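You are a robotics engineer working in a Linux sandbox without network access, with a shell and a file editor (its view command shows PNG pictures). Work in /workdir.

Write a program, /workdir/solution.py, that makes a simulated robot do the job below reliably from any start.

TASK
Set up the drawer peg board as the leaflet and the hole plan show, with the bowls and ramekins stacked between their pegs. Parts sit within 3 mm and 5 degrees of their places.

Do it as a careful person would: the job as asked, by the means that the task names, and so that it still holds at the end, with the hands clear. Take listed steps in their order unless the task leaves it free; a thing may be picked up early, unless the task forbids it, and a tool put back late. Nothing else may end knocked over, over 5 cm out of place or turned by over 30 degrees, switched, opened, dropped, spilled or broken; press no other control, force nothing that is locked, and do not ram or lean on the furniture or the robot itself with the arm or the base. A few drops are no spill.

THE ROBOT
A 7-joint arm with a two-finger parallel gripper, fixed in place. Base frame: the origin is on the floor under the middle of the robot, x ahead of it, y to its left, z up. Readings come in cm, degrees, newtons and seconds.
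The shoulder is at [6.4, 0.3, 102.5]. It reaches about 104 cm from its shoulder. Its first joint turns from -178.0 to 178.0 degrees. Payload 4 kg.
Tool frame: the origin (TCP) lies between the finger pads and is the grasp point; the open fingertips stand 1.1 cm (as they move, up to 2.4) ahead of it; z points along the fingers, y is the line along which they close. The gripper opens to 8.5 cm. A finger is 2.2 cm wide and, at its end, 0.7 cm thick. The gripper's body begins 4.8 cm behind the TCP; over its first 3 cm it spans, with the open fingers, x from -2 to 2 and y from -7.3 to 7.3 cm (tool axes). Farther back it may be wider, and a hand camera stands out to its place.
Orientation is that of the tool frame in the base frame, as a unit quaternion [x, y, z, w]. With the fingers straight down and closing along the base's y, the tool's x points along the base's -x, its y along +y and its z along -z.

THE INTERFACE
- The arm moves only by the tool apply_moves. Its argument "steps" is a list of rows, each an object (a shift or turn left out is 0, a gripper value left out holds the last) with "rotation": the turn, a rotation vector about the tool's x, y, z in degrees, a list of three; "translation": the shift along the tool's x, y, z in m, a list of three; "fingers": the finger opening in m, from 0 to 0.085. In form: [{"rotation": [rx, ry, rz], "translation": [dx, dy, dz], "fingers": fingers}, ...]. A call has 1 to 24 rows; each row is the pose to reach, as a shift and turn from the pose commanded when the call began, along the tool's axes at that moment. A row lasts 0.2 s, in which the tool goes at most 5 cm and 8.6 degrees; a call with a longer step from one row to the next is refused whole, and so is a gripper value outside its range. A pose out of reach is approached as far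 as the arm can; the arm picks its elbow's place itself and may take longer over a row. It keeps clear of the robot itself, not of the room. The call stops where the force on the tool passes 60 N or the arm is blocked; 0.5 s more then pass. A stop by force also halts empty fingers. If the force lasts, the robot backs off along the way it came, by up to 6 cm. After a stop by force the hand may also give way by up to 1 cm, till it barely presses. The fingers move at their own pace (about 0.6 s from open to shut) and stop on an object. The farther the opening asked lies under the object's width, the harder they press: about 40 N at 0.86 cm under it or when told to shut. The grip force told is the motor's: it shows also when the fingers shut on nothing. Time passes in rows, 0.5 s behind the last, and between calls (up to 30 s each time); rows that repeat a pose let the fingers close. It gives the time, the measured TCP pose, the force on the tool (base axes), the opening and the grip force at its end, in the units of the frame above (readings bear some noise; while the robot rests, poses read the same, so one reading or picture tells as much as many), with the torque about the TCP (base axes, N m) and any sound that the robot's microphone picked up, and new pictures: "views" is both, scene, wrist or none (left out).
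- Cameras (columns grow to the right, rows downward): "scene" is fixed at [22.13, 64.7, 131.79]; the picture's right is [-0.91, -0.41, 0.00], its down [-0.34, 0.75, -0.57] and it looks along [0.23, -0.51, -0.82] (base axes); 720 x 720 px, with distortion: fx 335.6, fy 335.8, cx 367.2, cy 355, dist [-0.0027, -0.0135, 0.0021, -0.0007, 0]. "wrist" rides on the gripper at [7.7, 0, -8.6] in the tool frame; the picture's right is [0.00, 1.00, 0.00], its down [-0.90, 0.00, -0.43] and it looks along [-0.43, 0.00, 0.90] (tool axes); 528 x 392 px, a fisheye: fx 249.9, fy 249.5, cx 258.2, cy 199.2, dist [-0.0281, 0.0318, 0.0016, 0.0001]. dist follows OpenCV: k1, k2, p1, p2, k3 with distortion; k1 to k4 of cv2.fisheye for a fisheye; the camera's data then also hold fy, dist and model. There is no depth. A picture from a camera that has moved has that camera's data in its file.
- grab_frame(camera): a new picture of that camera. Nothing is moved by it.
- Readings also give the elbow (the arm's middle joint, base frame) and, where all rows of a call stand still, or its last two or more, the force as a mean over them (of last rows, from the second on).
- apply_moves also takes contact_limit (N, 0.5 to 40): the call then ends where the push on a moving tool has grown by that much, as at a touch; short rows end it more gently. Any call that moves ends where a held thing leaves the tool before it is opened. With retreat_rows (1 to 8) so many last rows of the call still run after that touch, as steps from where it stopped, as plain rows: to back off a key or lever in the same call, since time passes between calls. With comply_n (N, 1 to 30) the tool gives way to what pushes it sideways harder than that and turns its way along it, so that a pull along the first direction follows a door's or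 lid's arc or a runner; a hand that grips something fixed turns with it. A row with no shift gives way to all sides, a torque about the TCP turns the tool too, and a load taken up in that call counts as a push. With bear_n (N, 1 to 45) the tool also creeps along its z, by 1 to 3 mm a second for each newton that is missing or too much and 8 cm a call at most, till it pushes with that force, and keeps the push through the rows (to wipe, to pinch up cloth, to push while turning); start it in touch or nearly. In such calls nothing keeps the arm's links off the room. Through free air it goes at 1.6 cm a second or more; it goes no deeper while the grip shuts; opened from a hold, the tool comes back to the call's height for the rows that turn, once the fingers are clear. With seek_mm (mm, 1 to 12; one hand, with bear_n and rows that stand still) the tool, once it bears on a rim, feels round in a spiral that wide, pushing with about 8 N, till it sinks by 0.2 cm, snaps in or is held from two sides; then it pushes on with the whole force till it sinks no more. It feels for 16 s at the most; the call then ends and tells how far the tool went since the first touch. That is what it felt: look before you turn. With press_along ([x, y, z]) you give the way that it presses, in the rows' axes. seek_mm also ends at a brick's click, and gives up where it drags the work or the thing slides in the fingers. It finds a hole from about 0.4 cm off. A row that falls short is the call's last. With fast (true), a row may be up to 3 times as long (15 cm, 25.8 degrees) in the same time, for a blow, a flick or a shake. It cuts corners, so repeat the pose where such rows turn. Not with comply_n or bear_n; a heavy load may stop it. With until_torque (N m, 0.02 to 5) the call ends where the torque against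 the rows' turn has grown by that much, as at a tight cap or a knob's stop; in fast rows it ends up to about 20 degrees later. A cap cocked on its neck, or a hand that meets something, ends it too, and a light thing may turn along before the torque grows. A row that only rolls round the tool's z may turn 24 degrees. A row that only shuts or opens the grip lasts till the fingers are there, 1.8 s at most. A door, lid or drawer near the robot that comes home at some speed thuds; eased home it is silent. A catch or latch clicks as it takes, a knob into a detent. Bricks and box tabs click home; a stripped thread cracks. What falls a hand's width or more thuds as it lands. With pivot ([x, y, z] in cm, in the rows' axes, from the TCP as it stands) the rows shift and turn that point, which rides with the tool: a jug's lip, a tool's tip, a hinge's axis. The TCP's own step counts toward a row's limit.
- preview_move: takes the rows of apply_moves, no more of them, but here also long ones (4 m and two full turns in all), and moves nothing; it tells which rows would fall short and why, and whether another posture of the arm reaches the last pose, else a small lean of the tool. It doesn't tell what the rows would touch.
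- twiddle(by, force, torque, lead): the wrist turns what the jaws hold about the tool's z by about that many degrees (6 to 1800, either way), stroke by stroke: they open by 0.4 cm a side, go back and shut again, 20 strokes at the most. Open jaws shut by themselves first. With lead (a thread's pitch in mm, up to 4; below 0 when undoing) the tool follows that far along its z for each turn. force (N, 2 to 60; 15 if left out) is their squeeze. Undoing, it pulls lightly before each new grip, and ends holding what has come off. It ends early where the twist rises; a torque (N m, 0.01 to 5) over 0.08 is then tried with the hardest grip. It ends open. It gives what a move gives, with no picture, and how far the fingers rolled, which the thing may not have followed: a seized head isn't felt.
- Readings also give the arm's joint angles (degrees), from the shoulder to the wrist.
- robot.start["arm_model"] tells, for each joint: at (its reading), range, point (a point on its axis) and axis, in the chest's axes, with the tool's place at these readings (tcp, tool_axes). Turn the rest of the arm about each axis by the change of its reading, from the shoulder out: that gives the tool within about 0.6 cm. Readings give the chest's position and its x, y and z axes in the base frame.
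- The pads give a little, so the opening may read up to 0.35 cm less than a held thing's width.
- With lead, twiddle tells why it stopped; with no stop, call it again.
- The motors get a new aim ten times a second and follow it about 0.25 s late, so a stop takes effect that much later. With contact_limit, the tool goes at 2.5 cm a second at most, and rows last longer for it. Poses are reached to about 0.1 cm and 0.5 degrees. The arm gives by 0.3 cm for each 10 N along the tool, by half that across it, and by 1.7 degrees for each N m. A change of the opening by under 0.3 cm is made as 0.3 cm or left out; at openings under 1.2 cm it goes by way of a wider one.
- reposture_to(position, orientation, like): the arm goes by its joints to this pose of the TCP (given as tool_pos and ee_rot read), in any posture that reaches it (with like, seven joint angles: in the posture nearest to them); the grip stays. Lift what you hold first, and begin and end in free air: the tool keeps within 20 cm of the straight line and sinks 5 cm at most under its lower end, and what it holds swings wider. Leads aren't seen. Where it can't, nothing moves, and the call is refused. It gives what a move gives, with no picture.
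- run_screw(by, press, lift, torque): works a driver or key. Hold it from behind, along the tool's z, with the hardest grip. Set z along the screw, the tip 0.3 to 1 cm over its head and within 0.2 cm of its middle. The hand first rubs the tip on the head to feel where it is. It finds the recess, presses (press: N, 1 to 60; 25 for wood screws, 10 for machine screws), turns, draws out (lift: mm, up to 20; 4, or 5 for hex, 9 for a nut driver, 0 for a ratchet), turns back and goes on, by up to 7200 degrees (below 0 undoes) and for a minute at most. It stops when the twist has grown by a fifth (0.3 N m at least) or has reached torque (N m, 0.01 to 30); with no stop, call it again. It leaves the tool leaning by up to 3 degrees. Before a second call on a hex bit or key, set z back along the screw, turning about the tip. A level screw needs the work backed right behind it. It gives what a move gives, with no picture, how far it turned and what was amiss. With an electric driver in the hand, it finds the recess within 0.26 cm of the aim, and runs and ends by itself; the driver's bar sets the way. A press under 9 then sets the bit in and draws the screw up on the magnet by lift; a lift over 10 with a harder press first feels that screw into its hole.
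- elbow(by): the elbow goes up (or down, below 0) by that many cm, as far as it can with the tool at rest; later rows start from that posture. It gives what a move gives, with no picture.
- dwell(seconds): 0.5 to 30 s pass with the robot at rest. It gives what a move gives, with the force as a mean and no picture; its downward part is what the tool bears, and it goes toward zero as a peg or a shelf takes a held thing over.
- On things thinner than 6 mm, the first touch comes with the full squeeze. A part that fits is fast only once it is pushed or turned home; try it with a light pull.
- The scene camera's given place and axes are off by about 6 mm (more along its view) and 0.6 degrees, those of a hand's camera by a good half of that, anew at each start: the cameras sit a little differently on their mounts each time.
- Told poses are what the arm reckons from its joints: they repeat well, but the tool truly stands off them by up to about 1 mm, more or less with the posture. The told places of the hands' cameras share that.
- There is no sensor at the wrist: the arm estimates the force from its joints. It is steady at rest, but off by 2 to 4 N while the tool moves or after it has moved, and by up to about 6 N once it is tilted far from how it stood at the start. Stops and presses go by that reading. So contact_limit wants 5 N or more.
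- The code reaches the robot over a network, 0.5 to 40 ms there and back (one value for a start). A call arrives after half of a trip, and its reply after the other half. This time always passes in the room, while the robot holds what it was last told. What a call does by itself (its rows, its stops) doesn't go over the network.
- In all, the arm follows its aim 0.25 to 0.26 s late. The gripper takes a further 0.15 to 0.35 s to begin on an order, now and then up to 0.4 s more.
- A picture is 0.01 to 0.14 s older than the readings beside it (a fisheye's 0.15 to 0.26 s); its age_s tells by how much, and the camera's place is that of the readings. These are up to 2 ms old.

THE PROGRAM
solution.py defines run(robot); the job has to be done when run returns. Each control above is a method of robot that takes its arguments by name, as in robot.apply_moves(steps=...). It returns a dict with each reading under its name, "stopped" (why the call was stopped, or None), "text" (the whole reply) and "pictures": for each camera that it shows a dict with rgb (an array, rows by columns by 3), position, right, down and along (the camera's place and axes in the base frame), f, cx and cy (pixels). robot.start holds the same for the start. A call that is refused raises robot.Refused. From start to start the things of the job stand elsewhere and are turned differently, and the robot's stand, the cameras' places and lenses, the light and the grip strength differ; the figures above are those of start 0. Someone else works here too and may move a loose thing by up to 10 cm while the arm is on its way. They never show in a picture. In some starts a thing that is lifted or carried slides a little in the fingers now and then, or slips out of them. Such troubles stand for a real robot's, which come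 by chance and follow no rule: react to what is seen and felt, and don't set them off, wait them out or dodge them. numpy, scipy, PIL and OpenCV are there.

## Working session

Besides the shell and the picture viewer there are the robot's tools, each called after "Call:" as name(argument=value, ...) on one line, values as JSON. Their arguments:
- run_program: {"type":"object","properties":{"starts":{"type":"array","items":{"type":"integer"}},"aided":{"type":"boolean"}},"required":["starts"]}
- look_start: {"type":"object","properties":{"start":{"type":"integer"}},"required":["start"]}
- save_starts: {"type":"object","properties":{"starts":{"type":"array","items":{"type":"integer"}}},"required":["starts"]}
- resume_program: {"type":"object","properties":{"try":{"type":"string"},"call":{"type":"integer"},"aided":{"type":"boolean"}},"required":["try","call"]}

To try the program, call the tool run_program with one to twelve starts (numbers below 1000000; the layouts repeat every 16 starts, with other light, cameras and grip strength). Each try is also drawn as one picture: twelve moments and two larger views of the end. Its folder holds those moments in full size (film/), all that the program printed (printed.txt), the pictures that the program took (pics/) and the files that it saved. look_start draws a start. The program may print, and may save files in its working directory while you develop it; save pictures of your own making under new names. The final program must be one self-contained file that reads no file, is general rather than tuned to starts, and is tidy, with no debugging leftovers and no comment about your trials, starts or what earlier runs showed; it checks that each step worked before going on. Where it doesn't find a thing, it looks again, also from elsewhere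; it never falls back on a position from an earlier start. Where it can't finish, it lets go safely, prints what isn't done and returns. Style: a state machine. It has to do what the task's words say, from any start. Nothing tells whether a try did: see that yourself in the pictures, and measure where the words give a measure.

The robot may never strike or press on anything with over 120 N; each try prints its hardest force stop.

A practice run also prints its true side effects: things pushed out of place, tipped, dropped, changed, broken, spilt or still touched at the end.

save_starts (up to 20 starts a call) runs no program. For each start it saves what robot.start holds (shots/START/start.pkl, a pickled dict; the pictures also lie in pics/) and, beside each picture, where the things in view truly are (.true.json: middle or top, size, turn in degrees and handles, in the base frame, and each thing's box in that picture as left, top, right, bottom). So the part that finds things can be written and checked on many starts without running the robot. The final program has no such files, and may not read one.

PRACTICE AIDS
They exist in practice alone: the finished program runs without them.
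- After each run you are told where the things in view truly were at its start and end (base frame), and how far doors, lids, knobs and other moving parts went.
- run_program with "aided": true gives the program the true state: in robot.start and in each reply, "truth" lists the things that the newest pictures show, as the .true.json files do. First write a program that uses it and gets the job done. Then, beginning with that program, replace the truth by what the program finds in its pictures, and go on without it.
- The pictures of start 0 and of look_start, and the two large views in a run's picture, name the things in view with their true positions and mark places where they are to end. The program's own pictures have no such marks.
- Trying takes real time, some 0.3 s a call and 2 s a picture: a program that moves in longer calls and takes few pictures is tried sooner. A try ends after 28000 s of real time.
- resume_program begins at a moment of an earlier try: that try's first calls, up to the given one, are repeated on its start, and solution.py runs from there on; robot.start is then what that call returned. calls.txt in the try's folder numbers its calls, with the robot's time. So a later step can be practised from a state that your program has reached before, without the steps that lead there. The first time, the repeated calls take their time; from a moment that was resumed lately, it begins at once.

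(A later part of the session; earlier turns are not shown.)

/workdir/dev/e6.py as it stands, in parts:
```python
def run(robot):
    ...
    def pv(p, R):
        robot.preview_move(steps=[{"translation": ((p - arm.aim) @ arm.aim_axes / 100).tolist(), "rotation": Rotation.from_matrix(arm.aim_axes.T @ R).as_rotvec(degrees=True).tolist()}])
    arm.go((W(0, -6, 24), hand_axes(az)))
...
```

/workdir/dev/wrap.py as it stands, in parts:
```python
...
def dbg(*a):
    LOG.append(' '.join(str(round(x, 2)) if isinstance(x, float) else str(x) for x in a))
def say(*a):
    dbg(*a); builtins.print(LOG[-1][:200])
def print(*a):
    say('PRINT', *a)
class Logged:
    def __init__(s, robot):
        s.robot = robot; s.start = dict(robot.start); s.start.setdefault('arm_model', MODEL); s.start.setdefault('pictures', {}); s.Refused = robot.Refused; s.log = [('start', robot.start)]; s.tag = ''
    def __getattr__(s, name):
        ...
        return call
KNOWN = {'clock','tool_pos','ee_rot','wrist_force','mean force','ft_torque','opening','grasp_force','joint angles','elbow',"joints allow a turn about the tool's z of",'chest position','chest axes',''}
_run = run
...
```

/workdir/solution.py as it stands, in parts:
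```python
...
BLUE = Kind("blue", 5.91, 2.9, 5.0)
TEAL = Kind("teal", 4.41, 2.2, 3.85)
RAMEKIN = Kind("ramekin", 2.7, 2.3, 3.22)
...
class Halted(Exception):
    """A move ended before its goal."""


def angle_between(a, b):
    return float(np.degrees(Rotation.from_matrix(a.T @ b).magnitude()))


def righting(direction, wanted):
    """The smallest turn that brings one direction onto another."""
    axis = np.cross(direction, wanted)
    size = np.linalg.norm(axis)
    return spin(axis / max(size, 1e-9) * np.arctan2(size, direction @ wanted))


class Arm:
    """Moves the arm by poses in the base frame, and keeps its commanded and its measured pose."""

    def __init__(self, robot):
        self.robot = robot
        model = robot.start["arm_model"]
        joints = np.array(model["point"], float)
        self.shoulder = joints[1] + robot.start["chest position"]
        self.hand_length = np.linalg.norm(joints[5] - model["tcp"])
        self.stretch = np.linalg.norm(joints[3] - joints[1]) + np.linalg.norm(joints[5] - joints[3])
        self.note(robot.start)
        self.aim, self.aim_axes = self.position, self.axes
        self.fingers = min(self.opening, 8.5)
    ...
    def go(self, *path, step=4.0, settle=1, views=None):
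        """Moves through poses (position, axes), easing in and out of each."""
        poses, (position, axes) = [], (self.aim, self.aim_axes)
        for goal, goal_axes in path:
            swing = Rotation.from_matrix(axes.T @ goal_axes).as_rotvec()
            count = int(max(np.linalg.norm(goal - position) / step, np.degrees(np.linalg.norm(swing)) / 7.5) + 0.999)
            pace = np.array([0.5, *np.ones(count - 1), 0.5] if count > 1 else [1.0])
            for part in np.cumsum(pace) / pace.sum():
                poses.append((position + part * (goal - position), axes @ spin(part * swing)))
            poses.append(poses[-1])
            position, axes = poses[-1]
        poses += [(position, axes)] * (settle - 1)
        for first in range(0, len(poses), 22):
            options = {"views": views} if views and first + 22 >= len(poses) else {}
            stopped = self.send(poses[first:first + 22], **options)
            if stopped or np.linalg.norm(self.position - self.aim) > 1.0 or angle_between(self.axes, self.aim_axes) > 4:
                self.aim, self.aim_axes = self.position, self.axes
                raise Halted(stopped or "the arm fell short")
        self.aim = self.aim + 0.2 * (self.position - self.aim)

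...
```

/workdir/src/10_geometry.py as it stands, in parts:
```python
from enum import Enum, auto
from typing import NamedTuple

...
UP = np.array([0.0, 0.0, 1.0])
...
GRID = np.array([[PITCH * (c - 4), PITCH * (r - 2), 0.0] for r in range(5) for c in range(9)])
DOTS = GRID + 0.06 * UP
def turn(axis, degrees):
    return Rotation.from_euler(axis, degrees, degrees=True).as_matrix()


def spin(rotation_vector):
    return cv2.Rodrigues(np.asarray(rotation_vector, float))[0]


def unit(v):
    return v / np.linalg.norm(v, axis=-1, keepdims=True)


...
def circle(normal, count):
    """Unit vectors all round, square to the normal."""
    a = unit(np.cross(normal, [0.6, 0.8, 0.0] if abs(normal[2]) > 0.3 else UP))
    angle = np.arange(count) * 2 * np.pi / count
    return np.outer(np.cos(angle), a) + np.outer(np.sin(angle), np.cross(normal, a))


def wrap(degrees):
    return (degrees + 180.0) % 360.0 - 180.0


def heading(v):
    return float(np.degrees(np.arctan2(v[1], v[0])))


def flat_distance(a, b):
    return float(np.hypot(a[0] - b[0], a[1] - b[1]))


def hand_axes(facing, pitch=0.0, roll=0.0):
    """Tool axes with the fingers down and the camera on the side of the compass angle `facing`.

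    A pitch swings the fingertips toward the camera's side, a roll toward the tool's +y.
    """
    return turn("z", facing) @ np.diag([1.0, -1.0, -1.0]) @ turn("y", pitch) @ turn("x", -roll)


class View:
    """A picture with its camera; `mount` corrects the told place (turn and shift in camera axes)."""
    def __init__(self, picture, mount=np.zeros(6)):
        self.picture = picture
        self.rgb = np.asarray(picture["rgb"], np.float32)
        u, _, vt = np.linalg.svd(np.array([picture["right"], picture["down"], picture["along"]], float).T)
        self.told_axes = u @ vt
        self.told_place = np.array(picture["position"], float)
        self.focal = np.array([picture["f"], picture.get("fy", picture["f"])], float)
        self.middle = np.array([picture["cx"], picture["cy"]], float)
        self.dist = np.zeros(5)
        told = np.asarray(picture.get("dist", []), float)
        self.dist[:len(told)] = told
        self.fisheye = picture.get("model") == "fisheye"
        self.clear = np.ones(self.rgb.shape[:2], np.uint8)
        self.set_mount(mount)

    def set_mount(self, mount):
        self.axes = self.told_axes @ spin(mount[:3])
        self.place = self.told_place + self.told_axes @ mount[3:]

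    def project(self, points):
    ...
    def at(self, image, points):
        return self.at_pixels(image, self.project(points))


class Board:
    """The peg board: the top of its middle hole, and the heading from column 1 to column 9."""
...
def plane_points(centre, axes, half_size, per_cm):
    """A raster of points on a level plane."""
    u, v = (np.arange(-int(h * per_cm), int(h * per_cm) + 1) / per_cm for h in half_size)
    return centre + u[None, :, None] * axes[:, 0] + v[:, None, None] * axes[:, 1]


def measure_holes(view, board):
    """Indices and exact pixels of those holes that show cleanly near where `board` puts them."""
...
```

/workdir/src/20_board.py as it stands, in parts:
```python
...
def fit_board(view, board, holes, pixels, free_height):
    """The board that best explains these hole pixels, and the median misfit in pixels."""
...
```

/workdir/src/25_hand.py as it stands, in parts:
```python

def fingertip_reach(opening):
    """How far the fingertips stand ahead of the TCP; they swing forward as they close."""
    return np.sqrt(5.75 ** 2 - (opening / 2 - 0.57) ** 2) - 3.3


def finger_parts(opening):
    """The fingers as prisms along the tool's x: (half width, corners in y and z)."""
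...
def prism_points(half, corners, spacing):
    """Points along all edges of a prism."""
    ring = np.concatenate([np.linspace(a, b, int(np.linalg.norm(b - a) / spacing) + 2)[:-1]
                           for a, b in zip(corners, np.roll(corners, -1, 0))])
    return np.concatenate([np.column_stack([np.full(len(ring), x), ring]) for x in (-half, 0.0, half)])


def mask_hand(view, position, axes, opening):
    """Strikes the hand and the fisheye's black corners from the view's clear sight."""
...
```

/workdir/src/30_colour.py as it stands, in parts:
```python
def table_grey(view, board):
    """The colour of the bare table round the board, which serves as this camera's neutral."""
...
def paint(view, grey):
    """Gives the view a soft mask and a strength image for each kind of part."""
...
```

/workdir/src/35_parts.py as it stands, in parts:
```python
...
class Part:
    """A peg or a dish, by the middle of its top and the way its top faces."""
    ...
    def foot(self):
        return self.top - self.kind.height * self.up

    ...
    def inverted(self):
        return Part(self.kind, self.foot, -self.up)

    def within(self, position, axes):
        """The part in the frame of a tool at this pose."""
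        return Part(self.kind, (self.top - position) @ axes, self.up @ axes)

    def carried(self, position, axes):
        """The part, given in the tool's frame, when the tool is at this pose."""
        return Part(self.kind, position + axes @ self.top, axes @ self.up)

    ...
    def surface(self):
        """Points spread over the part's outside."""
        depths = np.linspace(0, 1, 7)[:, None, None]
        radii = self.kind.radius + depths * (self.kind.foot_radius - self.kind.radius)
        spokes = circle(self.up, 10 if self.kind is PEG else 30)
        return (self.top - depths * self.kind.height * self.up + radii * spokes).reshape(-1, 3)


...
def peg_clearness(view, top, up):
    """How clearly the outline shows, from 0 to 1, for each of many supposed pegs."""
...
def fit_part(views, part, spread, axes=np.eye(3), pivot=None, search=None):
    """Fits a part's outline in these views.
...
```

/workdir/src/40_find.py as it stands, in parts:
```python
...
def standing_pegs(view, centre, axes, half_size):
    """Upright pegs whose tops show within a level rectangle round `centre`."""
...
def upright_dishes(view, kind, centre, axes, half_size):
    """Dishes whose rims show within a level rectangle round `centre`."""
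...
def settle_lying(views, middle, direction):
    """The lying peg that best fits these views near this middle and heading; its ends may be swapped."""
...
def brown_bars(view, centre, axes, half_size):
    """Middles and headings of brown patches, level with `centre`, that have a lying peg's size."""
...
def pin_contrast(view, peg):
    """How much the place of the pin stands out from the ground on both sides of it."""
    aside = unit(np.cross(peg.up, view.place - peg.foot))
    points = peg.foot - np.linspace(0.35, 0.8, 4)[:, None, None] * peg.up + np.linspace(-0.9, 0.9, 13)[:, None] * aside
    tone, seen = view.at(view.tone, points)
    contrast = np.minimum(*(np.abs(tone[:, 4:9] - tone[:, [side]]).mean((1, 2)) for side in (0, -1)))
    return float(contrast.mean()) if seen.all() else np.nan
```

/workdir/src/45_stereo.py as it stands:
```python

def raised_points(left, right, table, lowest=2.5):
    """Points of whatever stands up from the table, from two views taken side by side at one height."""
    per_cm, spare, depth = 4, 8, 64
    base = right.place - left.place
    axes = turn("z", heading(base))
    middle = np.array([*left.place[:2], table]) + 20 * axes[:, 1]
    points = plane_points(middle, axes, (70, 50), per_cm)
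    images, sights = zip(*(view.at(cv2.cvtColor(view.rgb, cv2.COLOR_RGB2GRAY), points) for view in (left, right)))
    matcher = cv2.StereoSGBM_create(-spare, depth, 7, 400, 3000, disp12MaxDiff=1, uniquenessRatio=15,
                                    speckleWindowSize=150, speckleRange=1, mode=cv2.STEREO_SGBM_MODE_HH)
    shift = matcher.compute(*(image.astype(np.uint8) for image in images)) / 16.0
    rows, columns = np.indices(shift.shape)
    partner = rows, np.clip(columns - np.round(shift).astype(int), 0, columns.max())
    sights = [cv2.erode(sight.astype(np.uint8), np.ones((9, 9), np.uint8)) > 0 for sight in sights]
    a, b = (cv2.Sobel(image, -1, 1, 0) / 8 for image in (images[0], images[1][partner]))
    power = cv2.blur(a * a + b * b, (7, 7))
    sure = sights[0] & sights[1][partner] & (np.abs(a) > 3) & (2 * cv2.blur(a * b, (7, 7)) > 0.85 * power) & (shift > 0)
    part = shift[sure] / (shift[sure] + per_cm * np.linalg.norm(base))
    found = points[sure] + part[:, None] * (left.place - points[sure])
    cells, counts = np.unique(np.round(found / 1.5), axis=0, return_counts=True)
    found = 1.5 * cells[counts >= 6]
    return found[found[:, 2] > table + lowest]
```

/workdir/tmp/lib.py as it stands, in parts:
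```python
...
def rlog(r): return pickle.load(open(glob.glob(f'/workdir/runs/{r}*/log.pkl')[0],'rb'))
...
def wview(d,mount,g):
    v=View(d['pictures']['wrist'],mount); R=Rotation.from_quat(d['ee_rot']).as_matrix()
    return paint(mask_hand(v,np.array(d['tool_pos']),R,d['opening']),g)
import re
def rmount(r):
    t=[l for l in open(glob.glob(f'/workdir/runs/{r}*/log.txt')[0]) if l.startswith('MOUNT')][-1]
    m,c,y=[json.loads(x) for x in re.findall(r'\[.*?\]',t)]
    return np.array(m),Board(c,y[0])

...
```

View /workdir/tmp/z.png

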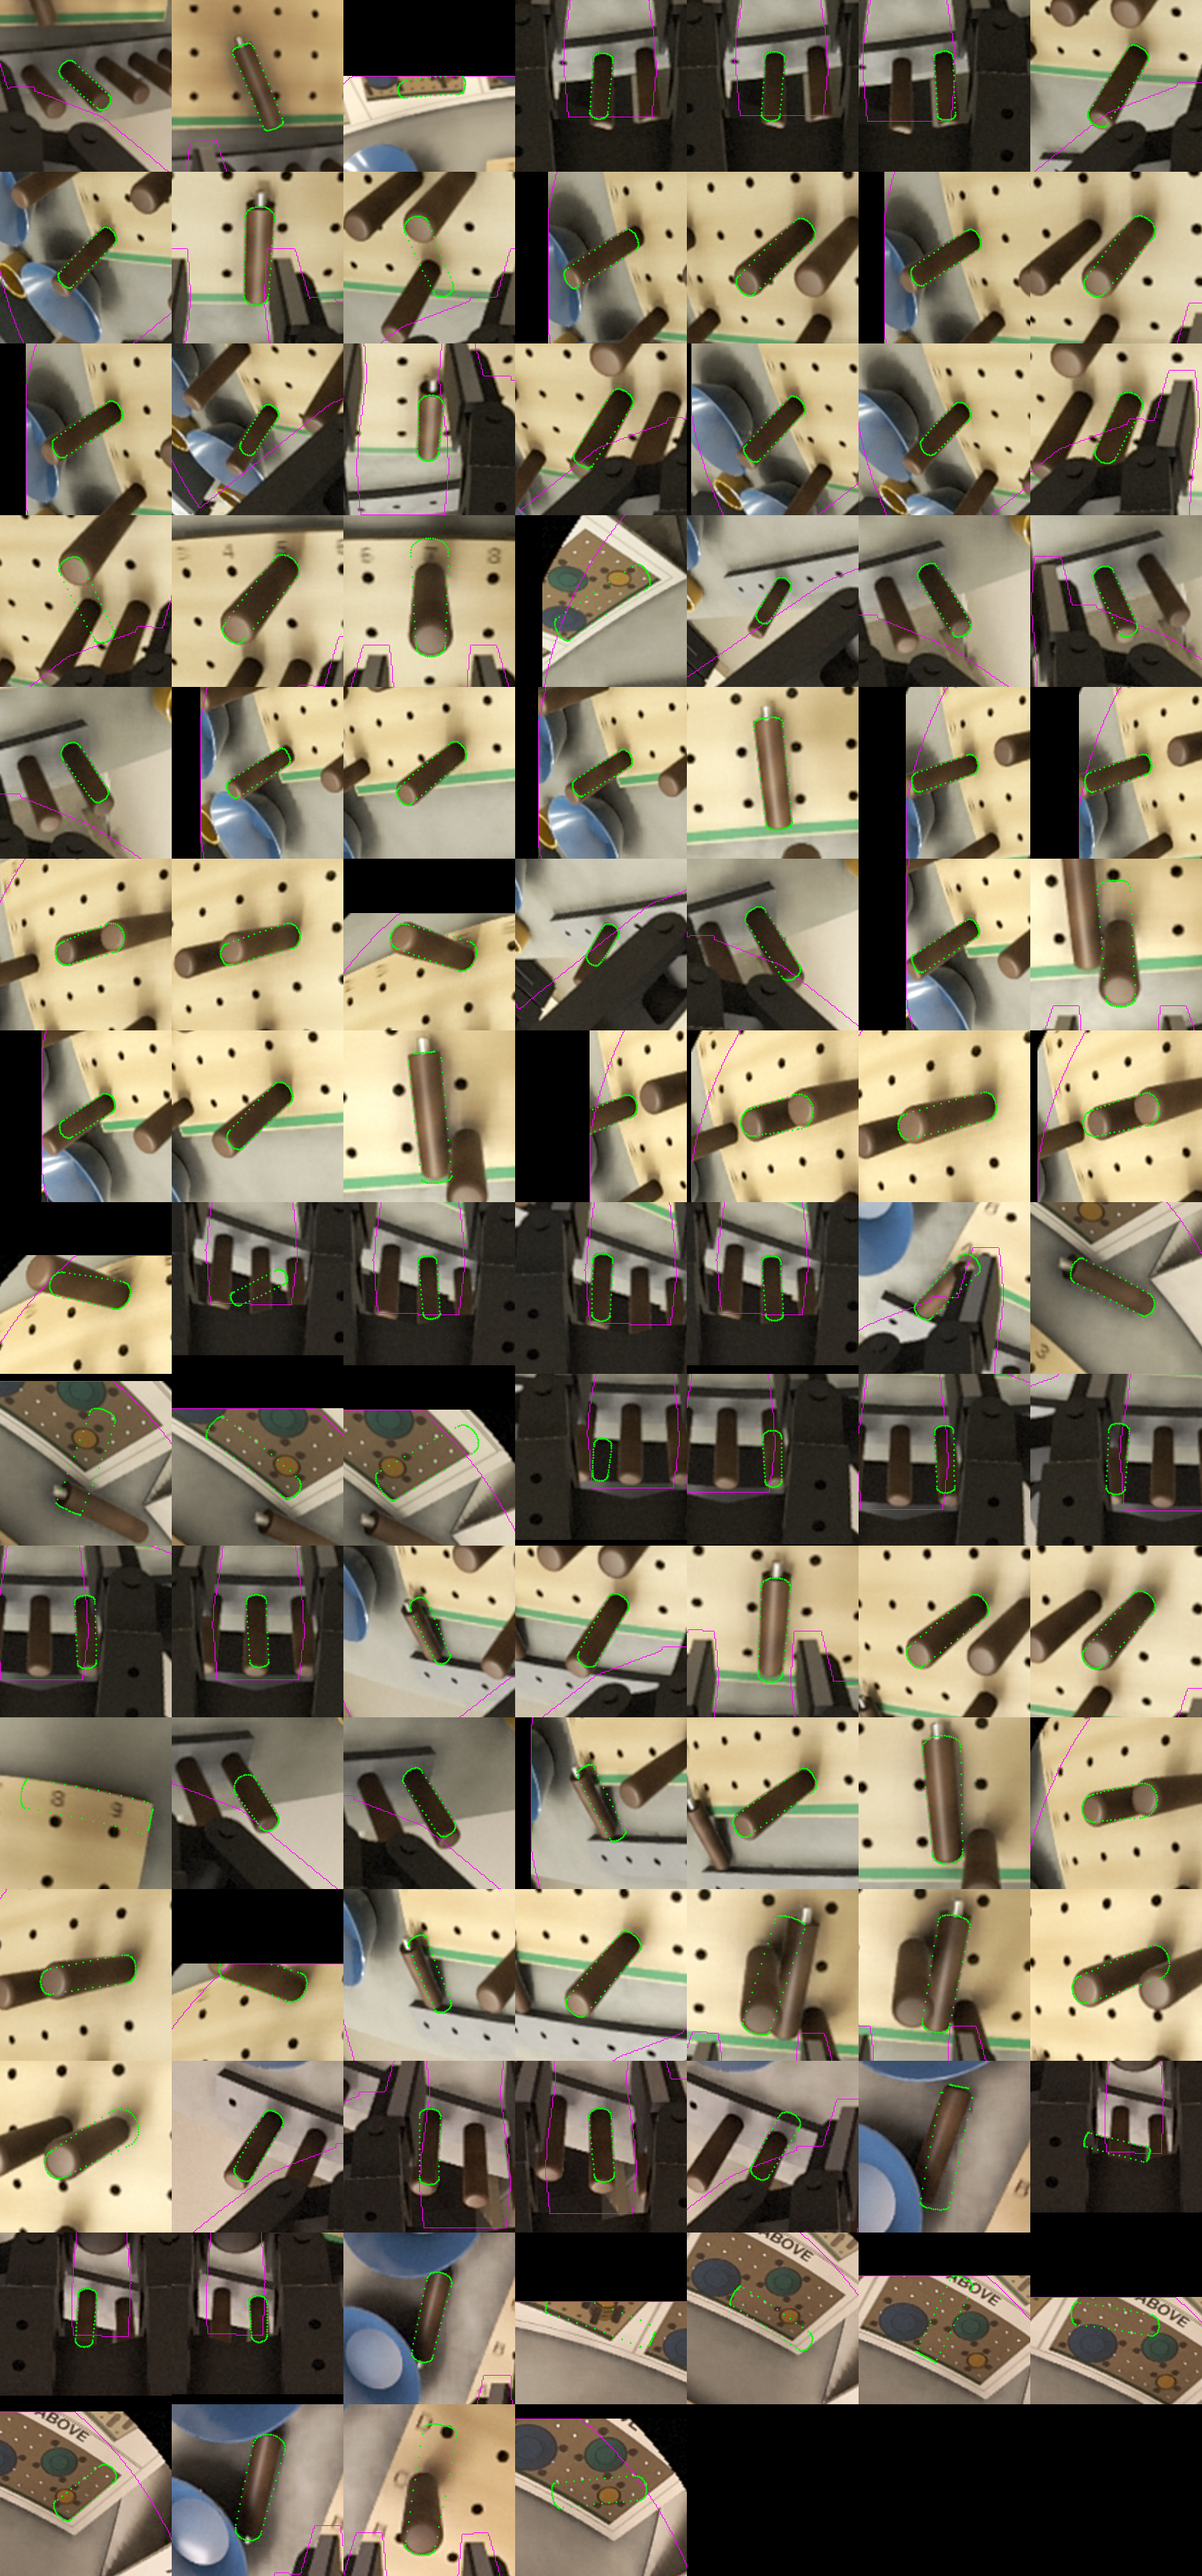

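```bash
cd /workdir; cat > src/50_arm.py <<'EOF'


class Halted(Exception):
    """A move ended before its goal."""


class Arm:
    """Moves the arm by poses in the base frame, and keeps its commanded and its measured pose."""

    def __init__(self, robot):
        self.robot = robot
        model = robot.start["arm_model"]
        points = np.array(model["point"], float)
        self.shoulder = points[1] + robot.start["chest position"]
        self.upper_arm, self.forearm = np.linalg.norm(points[[3, 5]] - points[[1, 3]], axis=1)
        self.hand_length = np.linalg.norm(points[5] - model["tcp"])
        self.note(robot.start)
        self.aim, self.aim_axes = self.position, self.axes
        self.fingers = min(self.opening, WIDE)

    def note(self, reply):
        self.reply = reply
        self.position = np.array(reply["tool_pos"], float)
        self.axes = Rotation.from_quat(reply["ee_rot"]).as_matrix()
        self.opening = float(reply["opening"])

    def azimuth(self, point):
        return heading(point - self.shoulder)

    def joints_for(self, position, axes, slack=2.5):
        """Joint angles for a pose with the elbow straight up, or None where the arm cannot well take it."""
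        wrist = position - self.hand_length * axes[:, 2] - self.shoulder
        span, a, b = np.linalg.norm(wrist), self.upper_arm, self.forearm
        if not 0.39 * (a + b) < span < a + b - slack or np.hypot(*wrist[:2]) < 18:
            return None
        bend = np.degrees(np.arccos((span ** 2 - a * a - b * b) / (2 * a * b)))
        tilt = np.degrees(np.arccos(wrist[2] / span) - np.arccos((span ** 2 + a * a - b * b) / (2 * a * span)))
        hand = (turn("z", heading(wrist)) @ turn("y", tilt + bend)).T @ axes @ turn("z", 180)
        swing = (heading(hand[:, 2]) + 90) % 180 - 90
        hand = turn("z", -swing) @ hand
        nod = np.degrees(np.arctan2(hand[0, 2], hand[2, 2]))
        roll = -heading((turn("y", -nod) @ hand)[:, 0])
        if abs(nod) > 110 or abs(roll) > 160:
            return None
        return np.array([heading(wrist), tilt, 0.0, bend, -swing, nod, roll])

    def elbow_offset(self):
        """How far the elbow has wandered sideways."""
        outward = turn("z", self.azimuth(self.position - self.hand_length * self.axes[:, 2]))
        return abs((self.reply["elbow"] - self.shoulder) @ outward[:, 1])

    def rows(self, poses):
        return [{"translation": ((position - self.aim) @ self.aim_axes / 100).tolist(),
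                 "rotation": Rotation.from_matrix(self.aim_axes.T @ axes).as_rotvec(degrees=True).tolist(),
                 "fingers": self.fingers / 100} for position, axes in poses]

    def can_follow(self, path):
        return "fall short" not in self.robot.preview_move(steps=self.rows(path))["text"]

    def send(self, poses, **options):
        self.note(self.robot.apply_moves(steps=self.rows(poses), **options))
        self.aim, self.aim_axes = poses[-1]
        return self.reply["stopped"]

    def halt(self, why):
        self.aim, self.aim_axes = self.position, self.axes
        raise Halted(why)

    def go(self, *path, step=4.0, picture=False):
        """Moves through poses (position, axes), easing in and out of each; may end with a sharp picture."""
        poses = between([(self.aim, self.aim_axes), *path], step)
        poses += poses[-1:] * (3 if picture else 0)
        for first in range(0, len(poses), 24):
            stopped = self.send(poses[first:first + 24], **{"views": "wrist"} if picture and first + 24 >= len(poses) else {})
            if stopped or np.linalg.norm(self.position - self.aim) > 1.2 or angle_between(self.axes, self.aim_axes) > 4:
                self.halt(stopped or "the arm fell short")
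        self.aim = self.aim + 0.2 * (self.position - self.aim)

    def shift(self, by, **options):
        self.go((self.aim + by, self.aim_axes), **options)

    def feel(self, by, limit, step=0.5):
        """Moves slowly in a straight line, up to a touch of `limit` newtons; tells whether there was one."""
        start, way = self.aim, unit(by)
        count = min(23, int(np.linalg.norm(by) / step) + 1)
        poses = [(start + by * (k + 1) / count, self.aim_axes) for k in range(count)]
        stopped = self.send(poses + poses[-1:], contact_limit=limit)
        if stopped and "now the measured" in stopped:
            self.halt(stopped)
        if stopped:
            self.aim = start + way * ((self.position - start) @ way)
        return bool(stopped)

    def bring(self, point, target, limit, step=0.5):
        """Feels its way until a point that rides with the tool is at the target; tells of a touch."""
        return self.feel(target - (self.aim + self.position) / 2 - self.axes @ point, limit, step)

    def grip(self, opening):
        self.fingers = opening
        self.send([(self.aim, self.aim_axes)] * 2)

    def repose(self, position, axes):
        """Goes to a pose by the joints, into the posture with the elbow straight up."""
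        like = self.joints_for(position, axes, 0.5)
        if like is None:
            raise Halted("no posture for the pose")
        self.note(self.robot.reposture_to(position=position.tolist(), like=like.tolist(),
                                          orientation=Rotation.from_matrix(axes).as_quat().tolist()))
        self.aim, self.aim_axes = position, axes
        if self.reply["stopped"]:
            self.halt(self.reply["stopped"])
EOF
python3 - <<'EOF'
p='src/10_geometry.py'; s=open(p).read()
s=s.replace("def hand_axes(",'''def angle_between(a, b):
    return float(np.degrees(np.arccos(np.clip((np.trace(a.T @ b) - 1) / 2, -1, 1))))


def righting(direction, wanted):
    """The smallest turn that brings one direction onto another."""
    axis = np.cross(direction, wanted)
    size = np.linalg.norm(axis)
    return spin(axis / max(size, 1e-9) * np.arctan2(size, direction @ wanted))


def between(path, step):
    """Poses at most `step` cm and 7.5 degrees apart along a path of poses, slowing down at each of them."""
    poses = []
    for (position, axes), (goal, goal_axes) in zip(path, path[1:]):
        swing = Rotation.from_matrix(axes.T @ goal_axes).as_rotvec()
        count = int(max(np.linalg.norm(goal - position) / step, np.degrees(np.linalg.norm(swing)) / 7.5) + 0.999)
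        pace = np.array([0.5, *np.ones(count - 1), 0.5, 0.0] if count > 1 else [1.0, 0.0])
        poses += [(position + part * (goal - position), axes @ spin(part * swing)) for part in np.cumsum(pace) / pace.sum()]
    return poses


def hand_axes(''')
s=s.replace('''    return Rotation.from_euler(axis, degrees, degrees=True).as_matrix()''','''    return spin(np.radians(degrees) * np.eye(3)["xyz".index(axis)])''')
s=s.replace("from typing import NamedTuple","from functools import lru_cache\nfrom typing import NamedTuple")
open(p,'w').write(s)
p='src/25_hand.py'; s=open(p).read()
s=s.replace("\n\ndef fingertip_reach","\n\nWIDE = 8.5\n\n\ndef fingertip_reach",1)
s+='''

@lru_cache(maxsize=None)
def hand_points(opening, camera):
    """Points all over the fingers, the hand and its camera, in the tool's frame."""
    def block(low, high):
        return np.stack(np.meshgrid(*np.linspace(low, high, 4).T), -1).reshape(-1, 3)

    fingers = [prism_points(half, corners, 0.8) for half, corners in finger_parts(opening)]
    body = [(3.75 if depth < 15 else 4.7) * circle(UP, 18) - depth * UP for depth in np.arange(7.0, 34.0, 2.0)]
    fittings = [block(np.add(camera, [-1.7, -1.6, -2.4]), np.add(camera, [2.2, 1.6, 1.2])),
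                block([3.5, -1.2, -12.0], [camera[0], 1.2, -9.5]), block([-5.6, -2.5, -13.0], [-3.0, 2.5, -8.8]),
                block([3.0, -4.5, -20.0], [8.0, 4.5, -15.0])]
    return np.concatenate(fingers + body + fittings)
'''
open(p,'w').write(s)
p='src/45_stereo.py'; s=open(p).read()
s=s.replace('''    cells, counts = np.unique(np.round(found / 1.5), axis=0, return_counts=True)
    found = 1.5 * cells[counts >= 6]
''','''    _, cell, counts = np.unique(np.round(found / 1.5), axis=0, return_inverse=True, return_counts=True)
    found = (np.column_stack([np.bincount(cell.ravel(), found[:, k]) for k in range(3)]) / counts[:, None])[counts >= 6]
''').replace("lowest=2.5","lowest=2.0")
open(p,'w').write(s)
EOF
cat > src/60_room.py <<'EOF'


PEG_HOLES = "A1 C1 A4 C4 C5 C7 E5 E7 A8 B7 B9 C8".split()
STACKS = {BLUE: (2, (-10.0, -4.0)), TEAL: (3, (4.0, 4.0)), RAMEKIN: (3, (12.0, -4.0))}
BOARD_THICKNESS = 1.5


class Slab(NamedTuple):
    """A flat block on the table, by the middle of its top."""
    centre: np.ndarray
    axes: np.ndarray
    half_size: tuple

    def beside(self, points):
        """How far the points are outside its plan; below zero inside."""
        return (np.abs((points - self.centre) @ self.axes[:, :2]) - self.half_size).max(-1)

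    def distance(self, points):
        return np.maximum(self.beside(points), points[..., 2] - self.centre[2])


class Room:
    """What is known of the table: the board, the parts on it and beside it, the rack, and all else."""

    def __init__(self, board):
        self.board = board
        self.seated = set()
        self.stacked = dict.fromkeys(STACKS, 0)
        self.loose = []
        self.rack = None
        self.clutter = None
        self.on_table = np.zeros((0, 2))

    @property
    def table(self):
        return self.board.centre[2] - BOARD_THICKNESS

    def plate(self):
        return Slab(self.board.point([0, -0.25, 0]), self.board.axes, (18.5, 10.75))

    def slabs(self):
        return [self.plate()] + ([self.rack] if self.rack else [])

    def peg_at(self, hole):
        return Part(PEG, self.board.hole(hole) + PEG.height * UP)

    def dish_at(self, kind, level):
        return Part(kind, self.board.point([*STACKS[kind][1], kind.height + level * kind.step]))

    def parts(self):
        return ([self.peg_at(hole) for hole in self.seated] + self.loose
                + [self.dish_at(kind, level) for kind, count in self.stacked.items() for level in range(count)])

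    def ceiling(self):
        """The height above which the way is free."""
        return max([self.board.centre[2] + PEG.height] + [part.surface()[:, 2].max() for part in self.parts()])

    def missing(self):
        """What is still to do, in the leaflet's order: the kind, and its hole or its level in the stack."""
        return ([(PEG, hole) for hole in PEG_HOLES if hole not in self.seated]
                + [(kind, level) for kind, (count, _) in STACKS.items() for level in range(self.stacked[kind], count)])

    def place_of(self, kind, slot):
        return self.peg_at(slot) if kind is PEG else self.dish_at(kind, slot)

    def clearance(self, points, ignored=()):
        """The least gap between these points and anything known; flat ground counts as a little farther."""
        points = points[points[:, 2] < self.table + 30]
        if not len(points):
            return 9.0
        gaps = [points[:, 2].min() - self.table + 0.5] + [slab.distance(points).min() + 0.5 for slab in self.slabs()]
        if self.clutter is not None:
            gaps.append(self.clutter.query(points, distance_upper_bound=5)[0].min() - 1.0)
        low = points[points[:, 2] < self.board.centre[2] + 13]
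        for part in self.parts() if len(low) else ():
            near = low[np.abs(low[:, :2] - part.middle[:2]).max(1) < 9]
            if len(near) and not any(part is other or np.allclose(part.top, other.top) for other in ignored):
                gaps.append(part.distance(near).min())
        return float(min(gaps))

    def note_rack(self, pegs):
        tops = np.array([peg.top for peg in pegs])
        axes = turn("z", heading(np.linalg.svd(tops - tops.mean(0))[2][0]))
        along = (tops - tops.mean(0)) @ axes[:, 0]
        centre = tops.mean(0) + axes[:, 0] * (along.max() + along.min()) / 2 - PEG.height * UP
        self.rack = Slab(centre, axes, (np.ptp(along) / 2 + 2.5, 2.2))

    def note_clutter(self, points):
        """Keeps those raised points that belong to no known part."""
        for slab in self.slabs():
            points = points[slab.beside(points) > 1.5]
        for part in self.parts():
            points = points[np.hypot(*(points - part.middle)[:, :2].T) > part.kind.radius + 3.0]
        self.clutter = cKDTree(points) if len(points) else None

    def free_spots(self, radius):
        """Spots on the table or the board with bare ground this far round them, the roomiest first."""
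        outline_points = [slab.centre + slab.axes @ [a * slab.half_size[0], b * slab.half_size[1], 0]
                          for slab in self.slabs() for a in (-1, 1) for b in (-1, 1)]
        known = Delaunay(np.concatenate([self.on_table, np.array(outline_points)[:, :2]]))
        spots = plane_points(self.board.centre, self.board.axes, (45, 30), 0.4).reshape(-1, 3)
        spots = spots[known.find_simplex(spots[:, :2]) >= 0]
        plate = self.plate().beside(spots)
        spots[plate > 0, 2] = self.table
        room = [np.abs(plate)] + [slab.beside(spots) for slab in self.slabs()[1:]]
        room += [part.distance(spots * [1, 1, 0] + part.top[2] * UP) for part in self.parts()]
        if self.clutter is not None:
            room.append(self.clutter.query(spots + 2 * UP)[0] - 2.0)
        room = np.min(room, axis=0)
        order = np.argsort(-room)
        return spots[order][room[order] > radius]
EOF
cat > src/70_plan.py <<'EOF'


class Stance(NamedTuple):
    """Where the hand takes or leaves a part, its opening there, and the way along which it comes and goes empty."""
    position: np.ndarray
    axes: np.ndarray
    opening: float
    way: np.ndarray
    cost: float = 0.0


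WALL_SLOPE = 31.0
PINCH_DEPTH = {BLUE: 1.15, TEAL: 1.0}
LET_GO = {PEG: 3.0, BLUE: 1.4, TEAL: 1.4, RAMEKIN: 6.3}


def bowl_grasps(bowl, outward):
    """Pinches of the rim, with the fingers along the wall."""
    tilt = righting(UP, bowl.up)
    for swing in range(-120, 121, 15):
        for side in (1, -1):
            axes = tilt @ hand_axes(outward + swing + 90 * side, 0, side * WALL_SLOPE)
            lip = bowl.top - tilt @ turn("z", outward + swing)[:, 0] * (bowl.kind.radius - bowl.kind.lip)
            position = lip + (PINCH_DEPTH[bowl.kind] - fingertip_reach(0.5)) * axes[:, 2]
            yield Stance(position, axes, 2.6, axes[:, 2], abs(swing) / 30 + 0.7 * (side < 0))


def upright_grasps(part, outward):
    """Grips across the top of a standing peg or ramekin."""
    tilt = righting(UP, part.up)
    for pitch in range(0, 41, 5):
        for swing in range(-120, 121, 30):
            axes = tilt @ hand_axes(outward + swing, pitch)
            if part.kind is PEG:
                position, opening = part.top - 0.8 * part.up, 3.4
            else:
                position, opening = part.top - 0.9 * part.up - 1.3 * axes[:, 2], 7.0
            yield Stance(position, axes, opening, -part.up, pitch / 5 + abs(swing) / 60)


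def lying_grasps(peg, to_stand_up):
    """Grips across a lying peg: slanted ones at its top, by which it can be stood up, or else any."""
    if to_stand_up:
        options = [(0, pitch, 1.6, abs(pitch - 55) / 10) for pitch in range(35, 61, 5)]
    else:
        options = [(swing, pitch, along, abs(pitch) / 20 + abs(along - 4) / 2) for swing in (0, 180)
                   for pitch in (-15, 0, 15, 30, 45) for along in (1.2, 2.6, 4.0, 5.4, 6.8)]
    for swing, pitch, along, cost in options:
        axes = hand_axes(heading(-peg.up) + swing, pitch)
        sine, cosine = np.sin(np.radians(pitch)), np.cos(np.radians(pitch))
        x = -0.6 * np.clip(pitch / 30, -1, 1)
        on_pad = np.array([x, 0.0, fingertip_reach(2.0) - (0.75 - (1.1 - abs(x)) * abs(sine)) / cosine])
        for opening in (3.4, 2.7):
            yield Stance(peg.top - along * peg.up - axes @ on_pad, axes, opening, -UP, cost + 3.4 - opening)


class Planner:
    """Chooses poses and paths that the arm reaches and that keep the hand clear of everything."""

    def __init__(self, arm, room, camera):
        self.arm, self.room, self.camera = arm, room, camera
        self.failed = []

    def hand(self, opening):
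        return hand_points(round(opening, 1), tuple(self.camera))

    def rated(self, stance, ignored, least):
        """The stance with the cost of its tightness and awkwardness added, or None if it will not do."""
        arm, above = self.arm, stance.position - 3 * stance.way
        above = np.array([*above[:2], max(above[2], stance.position[2] + 10)])
        joints = arm.joints_for(stance.position, stance.axes)
        if joints is None or arm.joints_for(above, stance.axes) is None:
            return None
        hand = self.hand(stance.opening) @ stance.axes.T
        stops = [stance.position - back * stance.way for back in (0, 1.5, 3)] + [stance.position + 2 * UP, (above + stance.position) / 2]
        gap = self.room.clearance(np.concatenate([hand + stop for stop in stops]), ignored)
        if gap < least:
            return None
        repeats = sum(np.linalg.norm(stance.position - other.position) < 2.5
                      and angle_between(stance.axes, other.axes) < 12 for other in self.failed)
        strain = abs(joints[6]) / 150 + abs(joints[4]) / 60
        return stance._replace(cost=stance.cost + strain + 5 * max(0.0, 0.9 - gap) + 2 * repeats)

    def ranked(self, stances, ignored, least):
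        rated = (self.rated(stance, ignored, least) for stance in stances)
        return sorted((stance for stance in rated if stance), key=lambda stance: stance.cost)

    def grasps(self, part, direct=True):
        outward = self.arm.azimuth(part.top)
        if part.kind in PINCH_DEPTH:
            stances = bowl_grasps(part, outward)
        elif part.kind is PEG and part.lean > 45:
            stances = lying_grasps(part, direct)
        else:
            stances = upright_grasps(part, outward)
        return self.ranked(stances, [part], 0.3)

    def stance_for(self, held, goal, axes):
        """The stance, turned as little as can be from `axes`, that puts the held part on its goal."""
        axes = righting(axes @ held.up, goal.up) @ axes
        way = axes[:, 2] if held.kind in PINCH_DEPTH else -UP
        return Stance(goal.top - axes @ held.top, axes, LET_GO[held.kind], way)

    def placing(self, held, goal, axes, ignored=()):
        """The best stance for putting a held part on its goal, or None."""
        if goal.lean > 45:
            options = [turn("z", heading(goal.up) - heading(axes @ held.up)) @ axes]
        else:
            axes = self.stance_for(held, goal, axes).axes
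            square = self.room.board.yaw - heading(axes[:, 1])
            options = [turn("z", square + angle) @ axes for angle in range(0, 360, 15)]
        below = [self.room.dish_at(held.kind, level) for level in range(self.room.stacked.get(held.kind, 0))]
        stances = self.ranked((self.stance_for(held, goal, option) for option in options), [*ignored, *below],
                              -0.2 if held.kind is RAMEKIN else 0.15)
        return stances[0] if stances else None

    def direct(self, part, goal):
        """The best grasp by which the part can go straight to its goal, or None."""
        hopeless = set()
        for grasp in self.grasps(part):
            held = part.within(grasp.position, grasp.axes)
            key = tuple(np.round(held.up, 2) + 0.0)
            if key not in hopeless and self.placing(held, goal, grasp.axes, [part]):
                return grasp
            hopeless.add(key)
        return None

    def rests(self, kind, lying):
        """Ways in which a part of this kind could rest somewhere else for a while."""
        for spot in self.room.free_spots(3.0 if lying else kind.radius + 1.0)[:40]:
            for swing in (0, -40, 40, -80, 80) if lying else (0,):
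                up = -turn("z", self.arm.azimuth(spot) + swing)[:, 0] if lying else UP
                rest = Part(kind, spot + (kind.radius * UP + kind.height / 2 * up if lying else kind.height * UP), up)
                if not lying or all(slab.distance(rest.surface()).min() > -0.1 for slab in self.room.slabs()):
                    yield rest

    def relay(self, held, axes, goal, ignored=()):
        """A rest for a held part from which it can go straight to its goal (if it has one), or None."""
        lying = held.kind is PEG
        for rest in self.rests(held.kind, lying):
            if goal and not lying and flat_distance(rest.top, self.arm.shoulder) > 68:
                continue
            if (self.room.clearance(rest.surface() + UP, ignored) > 1.0 and self.placing(held, rest, axes, ignored)
                    and (goal is None or self.direct(rest, goal))):
                return rest
        return None

    def path(self, position, axes, held):
        """Poses that lead to this one: straight if that is clear, else over the top of everything."""
        arm, room = self.arm, self.room
        cloud = self.hand(max(arm.fingers, arm.opening))
        if held:
            cloud = np.concatenate([cloud, held.surface(), [held.foot - PIN * held.up] if held.kind is PEG else cloud[:0]])
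        ends = [(arm.aim, arm.aim_axes), (position, axes)]
        twists = [wrap(heading((righting(a[:, 2], -UP) @ a)[:, 0]) - arm.azimuth(p)) for p, a in ends]
        level = room.ceiling() + 1.2 - min((cloud @ a.T)[:, 2].min() for _, a in ends)
        needed = min(1.0, *(room.clearance(p + cloud @ a.T) - 0.2 for p, a in ends))
        options = [[ends[1]]] if abs(twists[1] - twists[0]) < 100 and flat_distance(arm.aim, position) < 30 else []
        for rise, pull in ((0, 0), (2, 8), (6, 16)):
            first, last = (np.array([*p[:2], max(p[2], level + rise)]) for p, _ in ends)
            middle = (first + last) / 2
            outward = unit((middle - arm.shoulder) * [1, 1, 0])
            middle += outward * (max(flat_distance(middle, arm.shoulder) - pull, 36.0) - flat_distance(middle, arm.shoulder))
            slant = righting(-UP, unit(arm.aim_axes[:, 2] + axes[:, 2]))
            turning = [(middle, slant @ hand_axes(arm.azimuth(middle) + np.mean(twists)))]
            plain = pull == 0 and abs(twists[1] - twists[0]) < 100 and flat_distance((first + last) / 2, arm.shoulder) > 30
            options.append([(first, arm.aim_axes), *([] if plain else turning), (last, axes), ends[1]])
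        best = None
        for path in options:
            poses = between([ends[0], *path], 2.5)
            gap = min(room.clearance(p + cloud @ a.T) for p, a in poses)
            if gap >= needed and all(arm.joints_for(p, a, 1.0) is not None for p, a in path[1:]):
                return path
            if len(path) > 1 and (best is None or gap > best[0] + 0.3):
                best = gap, path
        return best[1]

    def hover(self, stance, held=None):
        """The position above a stance at which the hand and its load are clear of everything."""
        cloud = self.hand(stance.opening) if held is None else np.concatenate([self.hand(stance.opening), held.surface()])
        depth = -(cloud @ stance.axes.T)[:, 2].min() + (PIN if held and held.kind is PEG else 0.0)
        above = stance.position - (0 if held else 3) * stance.way
        return np.array([*above[:2], max(above[2], self.room.ceiling() + 1.3 + depth)])

    def vantage(self, point, pitch, aside=0.0):
        """A pose with the camera at this point, or as near to it as the arm gets."""
        axes = hand_axes(self.arm.azimuth(point), pitch)
        outward = turn("z", self.arm.azimuth(point))[:, 0]
        position = point - axes @ self.camera
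        for shift in sorted(range(-40, 21, 2), key=abs):
            pose = position + shift * outward, axes
            if (self.arm.joints_for(*pose, 4.0) is not None and self.room.clearance(pose[0] + self.hand(WIDE) @ axes.T) > 2.0
                    and flat_distance(pose[0] - self.arm.hand_length * axes[:, 2], self.arm.shoulder) > 23):
                return pose[0] + aside * axes[:, 1], axes
        raise Halted("no vantage point")
EOF
cat > src/48_survey.py <<'EOF'


def best_views(views, part, count=4):
    """The views that show most of the part, from steeply above and near by."""
    def merit(view):
        sight = unit(view.place - part.top)[2]
        shown = view.at(view.clear, part.surface()[:30])[1].mean()
        return shown * sight ** 2 * (sight > 0.55)

    merits = np.array([merit(view) for view in views])
    return [views[k] for k in np.argsort(-merits)[:count] if merits[k] > 0.15]


def confirmed(part, least=0.55):
    """Whether the outline fitted in at least two views."""
    return (part.shares.mean(1) > least).sum() >= 2


def brownness(view, peg, depths):
    """The share of a peg's axis, at these depths below its top, that looks brown; NaN if out of sight."""
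    aside = unit(np.cross(peg.up, view.place - peg.top))
    points = peg.top - np.asarray(depths)[:, None, None] * peg.up + np.array([-0.6, 0.0, 0.6])[:, None] * aside
    brown, seen = view.at(view.mask[PEG.name], points)
    return float(brown[seen].mean()) if seen.mean() > 0.5 else np.nan


def without(view, parts):
    """A copy of the view in which these parts count as out of sight."""
    view = copy(view)
    view.clear = view.clear.copy()
    hidden = np.zeros_like(view.clear)
    for part in parts:
        cv2.fillConvexPoly(hidden, cv2.convexHull(np.round(view.project(part.surface())).astype(np.int32)), 1)
    view.clear[cv2.dilate(hidden, np.ones((5, 5), np.uint8)) > 0] = 0
    return view


def peg_stands(views, peg):
    """Whether a peg stands at this place, judged by its top, which nothing hides."""
    views = best_views(views, peg, 5)
    if not views:
        return False
    fitted = fit_part(views, peg, (0.2, 0.2, 0.2, 0, 0, 0))
    shown = [shares[1] > 0.45 and brownness(view, fitted, (0.0, 0.7, 1.4, 2.1)) > 0.4
             for view, shares in zip(views, fitted.shares)]
    return sum(shown) >= min(2, len(views)) and np.linalg.norm(fitted.top - peg.top) < 0.5


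def stack_top(views, places):
    """The highest dish near any of these places, which lie one above the other; or None."""
    for place in reversed(places):
        near = best_views(views, place)
        dish = fit_part(near, place, (0.7, 0.7, 0.5, 3, 3, 0)) if near else None
        if dish and confirmed(dish) and dish.top[2] > place.top[2] - 0.55 * place.kind.step:
            return dish
    return None


def gather(views, guesses, spread, known):
    """Those guessed parts that are none of the known ones, and that several views agree on."""
    found = []
    for guess in sorted(guesses, key=lambda part: -part.share):
        near = best_views(views, guess)
        if len(near) < 2 or any(flat_distance(guess.top, other.top) < 0.8 * (guess.kind.radius + other.kind.radius)
                                for other in known + found):
            continue
        part = fit_part(near, guess, spread)
        if confirmed(part):
            found.append(part)
    return found


def fallen_pegs(views, room):
    """Pegs that lie about, the clearest first."""
    views = [without(view, [part for part in room.parts() if part.kind is PEG and part.lean < 45]) for view in views]
    centre, found, tried = room.board.point([0, -5, 0.25]), [], []
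    for view in views:
        for middle, direction in brown_bars(view, centre, room.board.axes, (52, 32)):
            guess = Part(PEG, middle + turn("z", direction)[:, 0] * PEG.height / 2, turn("z", direction)[:, 0])
            near = best_views(views, guess)
            if sum(brownness(other, guess, np.arange(1.0, 7.5)) > 0.3 for other in near) < max(2, len(near) - 1):
                continue
            if any(np.linalg.norm(middle - other) < 1.0 for other in tried) or any(peg.distance(middle) < 0.5 for peg in found):
                continue
            tried.append(middle)
            peg = settle_lying(near, middle, direction)
            brown = np.array([brownness(other, peg, np.arange(0.5, 8.0)) for other in near])
            crowded = room.clutter is not None and room.clutter.query(peg.middle + UP)[0] < 1.2
            dbg("   bar", room.board.local(peg.middle), round(peg.lean), peg.shares.mean(1), brown, crowded)  # dbg
            if ((peg.shares.mean(1) > 0.55) & (brown > 0.45)).sum() >= 2 and not crowded and peg.middle[2] > room.table + 0.4:
                found.append(peg)
    return sorted(found, key=lambda peg: -peg.shares.mean())


def take_stock(views, room):
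    """Reads from the views which parts are in place, and where the others are."""
    board = room.board
    room.seated = {hole for hole in PEG_HOLES if peg_stands(views, room.peg_at(hole))}
    room.loose = []
    for kind, (count, _) in STACKS.items():
        places = [room.dish_at(kind, level) for level in range(count)]
        dish = stack_top(views, places)
        room.stacked[kind] = 0 if dish is None else int(np.clip(round((dish.top[2] - places[0].top[2]) / kind.step), 0, count - 1)) + 1
        if dish is not None and flat_distance(dish.top, places[0].top) > 0.6:
            room.stacked[kind] -= 1
            room.loose.append(dish)
    centre = board.point([0, -5, 0])
    if len(room.seated) < len(PEG_HOLES):
        guesses = [peg for view in views for peg in standing_pegs(view, centre + 7.9 * UP, board.axes, (45, 27))]
        room.loose += gather(views, guesses, (0.5, 0.5, 0.1, 0, 0, 0), room.parts())
    for kind, (count, _) in STACKS.items():
        if room.stacked[kind] < count:
            guesses = [dish for view in views for dish in upright_dishes(view, kind, centre + (kind.height - 1.2) * UP, board.axes, (54, 34))
                       if dish.share > 0.4]
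            dishes = gather(views, guesses, (1, 1, 1, 5, 5, 0), [part for part in room.parts() if part.kind is not PEG])
            room.loose += [dish for dish in dishes if -0.7 < dish.foot[2] - room.table < 5.0]
EOF
sed -i 's/^from enum import Enum, auto/from copy import copy\nfrom enum import Enum, auto/' src/10_geometry.py
cat > src/80_job.py <<'EOF'


class State(Enum):
    FIND_BOARD = auto()
    CALIBRATE = auto()
    SURVEY = auto()
    CHOOSE = auto()
    EXAMINE = auto()
    APPROACH = auto()
    GRASP = auto()
    CARRY = auto()
    INSERT = auto()
    SET_DOWN = auto()
    RELEASE = auto()
    RECOVER = auto()
    GIVE_UP = auto()
    PARK = auto()
    DONE = auto()


HELD_OPENING = {PEG: (1.5, 2.4), BLUE: (0.2, 1.0), TEAL: (0.2, 1.0), RAMEKIN: (4.8, 5.9)}
MOST_SETBACKS = 30


class Job:
    """The state machine. Each state is the method of its name, and returns the next state."""

    def __init__(self, robot):
        self.robot = robot
        self.arm = Arm(robot)
        self.room = self.planner = None
        self.mount, self.grey = np.zeros(6), np.ones(3)
        self.slot = self.goal = self.part = self.held = self.stance = None
        self.examined, self.close_views = [], []
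        self.surveyed = False
        self.surveys = self.fruitless = self.setbacks = self.misses = 0

    def run(self):
        state = State.FIND_BOARD
        while state is not State.DONE:
            self.robot.tag = state.name; dbg("##", state.name, self.slot or "")  # dbg
            try:
                state = getattr(self, state.name.lower())()
            except (Halted, self.robot.Refused) as trouble:
                say("   halted:", trouble)  # dbg
                after = {State.GIVE_UP: State.PARK, State.PARK: State.DONE}
                state = after.get(state) or self.setback(State.RECOVER)

    def setback(self, state):
        """Counts a step that did not work, and gives up when there have been too many."""
        self.setbacks += 1
        say("   setback", self.robot.tag, self.slot, "->", state.name, "call", len(self.robot.log) - 1)  # dbg
        return state if self.setbacks <= MOST_SETBACKS else State.GIVE_UP

    # Looking and moving

    def view(self):
        arm = self.arm
        return paint(mask_hand(View(arm.reply["pictures"]["wrist"], self.mount), arm.position, arm.axes, arm.opening), self.grey)

    def home(self):
        outward = self.arm.azimuth(self.room.board.centre)
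        return np.array([*(self.arm.shoulder + 42 * turn("z", outward)[:, 0])[:2], self.room.table + 32]), hand_axes(outward)

    def straighten(self):
        """Goes to the home pose in the posture with the elbow up."""
        arm, (position, axes) = self.arm, self.home()
        path = self.planner.path(position, axes, self.held)
        if arm.can_follow(path):
            arm.go(*path)
        elif arm.aim[2] < position[2] - 4:
            inward = unit((position - arm.aim) * [1, 1, 0])
            arm.go(path[0], (np.array([*(arm.aim + 6 * inward)[:2], position[2] - 4]), arm.aim_axes))
        arm.repose(position, axes)

    def travel(self, position, axes):
        """Goes to a pose clear of everything, and gives the view from there."""
        arm = self.arm
        path = self.planner.path(position, axes, self.held)
        if (self.held is None and arm.elbow_offset() > 11 and len(path) > 1) or not arm.can_follow(path):
            self.straighten()
            path = self.planner.path(position, axes, self.held)
            if not arm.can_follow(path):
                raise Halted("the pose is out of reach")
        arm.go(*path, picture=True)
        return self.view()

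    def look_from(self, position, axes):
        self.arm.go((position, axes), picture=True)
        return self.view()

    def holds(self):
        low, high = HELD_OPENING[self.held.kind]
        return low < self.arm.opening < high

    def load(self):
        return self.held.carried(self.arm.position, self.arm.axes)

    def track_board(self, view):
        """Measures the board anew; tells whether it is still about where it was."""
        room = self.room
        covers = room.parts() + ([self.load()] if self.held else [])
        view = without(view, covers)
        holes, pixels = measure_holes(view, room.board)
        expected = view.at(view.clear, room.board.point(DOTS))[1].sum()
        if len(holes) >= 6 and np.ptp(GRID[holes], axis=0)[:2].min() > 0:
            board, misfit = fit_board(view, room.board, holes, pixels, True)
            dbg("   board", len(holes), expected, board.centre - room.board.centre, board.yaw - room.board.yaw, misfit)  # dbg
            if misfit > 0.6 or flat_distance(board.centre, room.board.centre) > 0.5:
                return False
            if len(holes) >= 12:
                room.board = board
        return len(holes) >= 0.3 * expected - 2

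    def measure_load(self, view):
        """Measures how the held part sits in the fingers now; tells whether it could be seen."""
        arm, load = self.arm, self.load()
        grip = arm.position + 1.2 * arm.axes[:, 2]
        frame = np.column_stack([np.cross(arm.axes[:, 1], -load.up), arm.axes[:, 1], -load.up])
        if load.kind is PEG:
            slide, swing = (a.ravel() for a in np.meshgrid(np.arange(-1.5, 2.05, 0.1), np.arange(-12, 12.1, 1.0)))
            turns = Rotation.from_rotvec(np.radians(swing)[:, None] * arm.axes[:, 1])
            ups = turns.apply(load.up)
            tops = grip + turns.apply(load.top - grip) - slide[:, None] * ups
            best = (peg_clearness(view, tops, ups) - 0.03 * np.abs(slide) - 0.006 * np.abs(swing)).argmax()
            fitted = fit_part([view], Part(PEG, tops[best], ups[best]), (0.08, 0.1, 0.3, 1, 3, 0), frame, grip, 0.2)
        else:
            stack = [part for part in self.room.parts() if part.kind is load.kind]
            spread = (0.15, 0.05, 0.5, 1, 2, 0) if load.kind is RAMEKIN else (0.3, 0.1, 0.4, 3, 5, 1)
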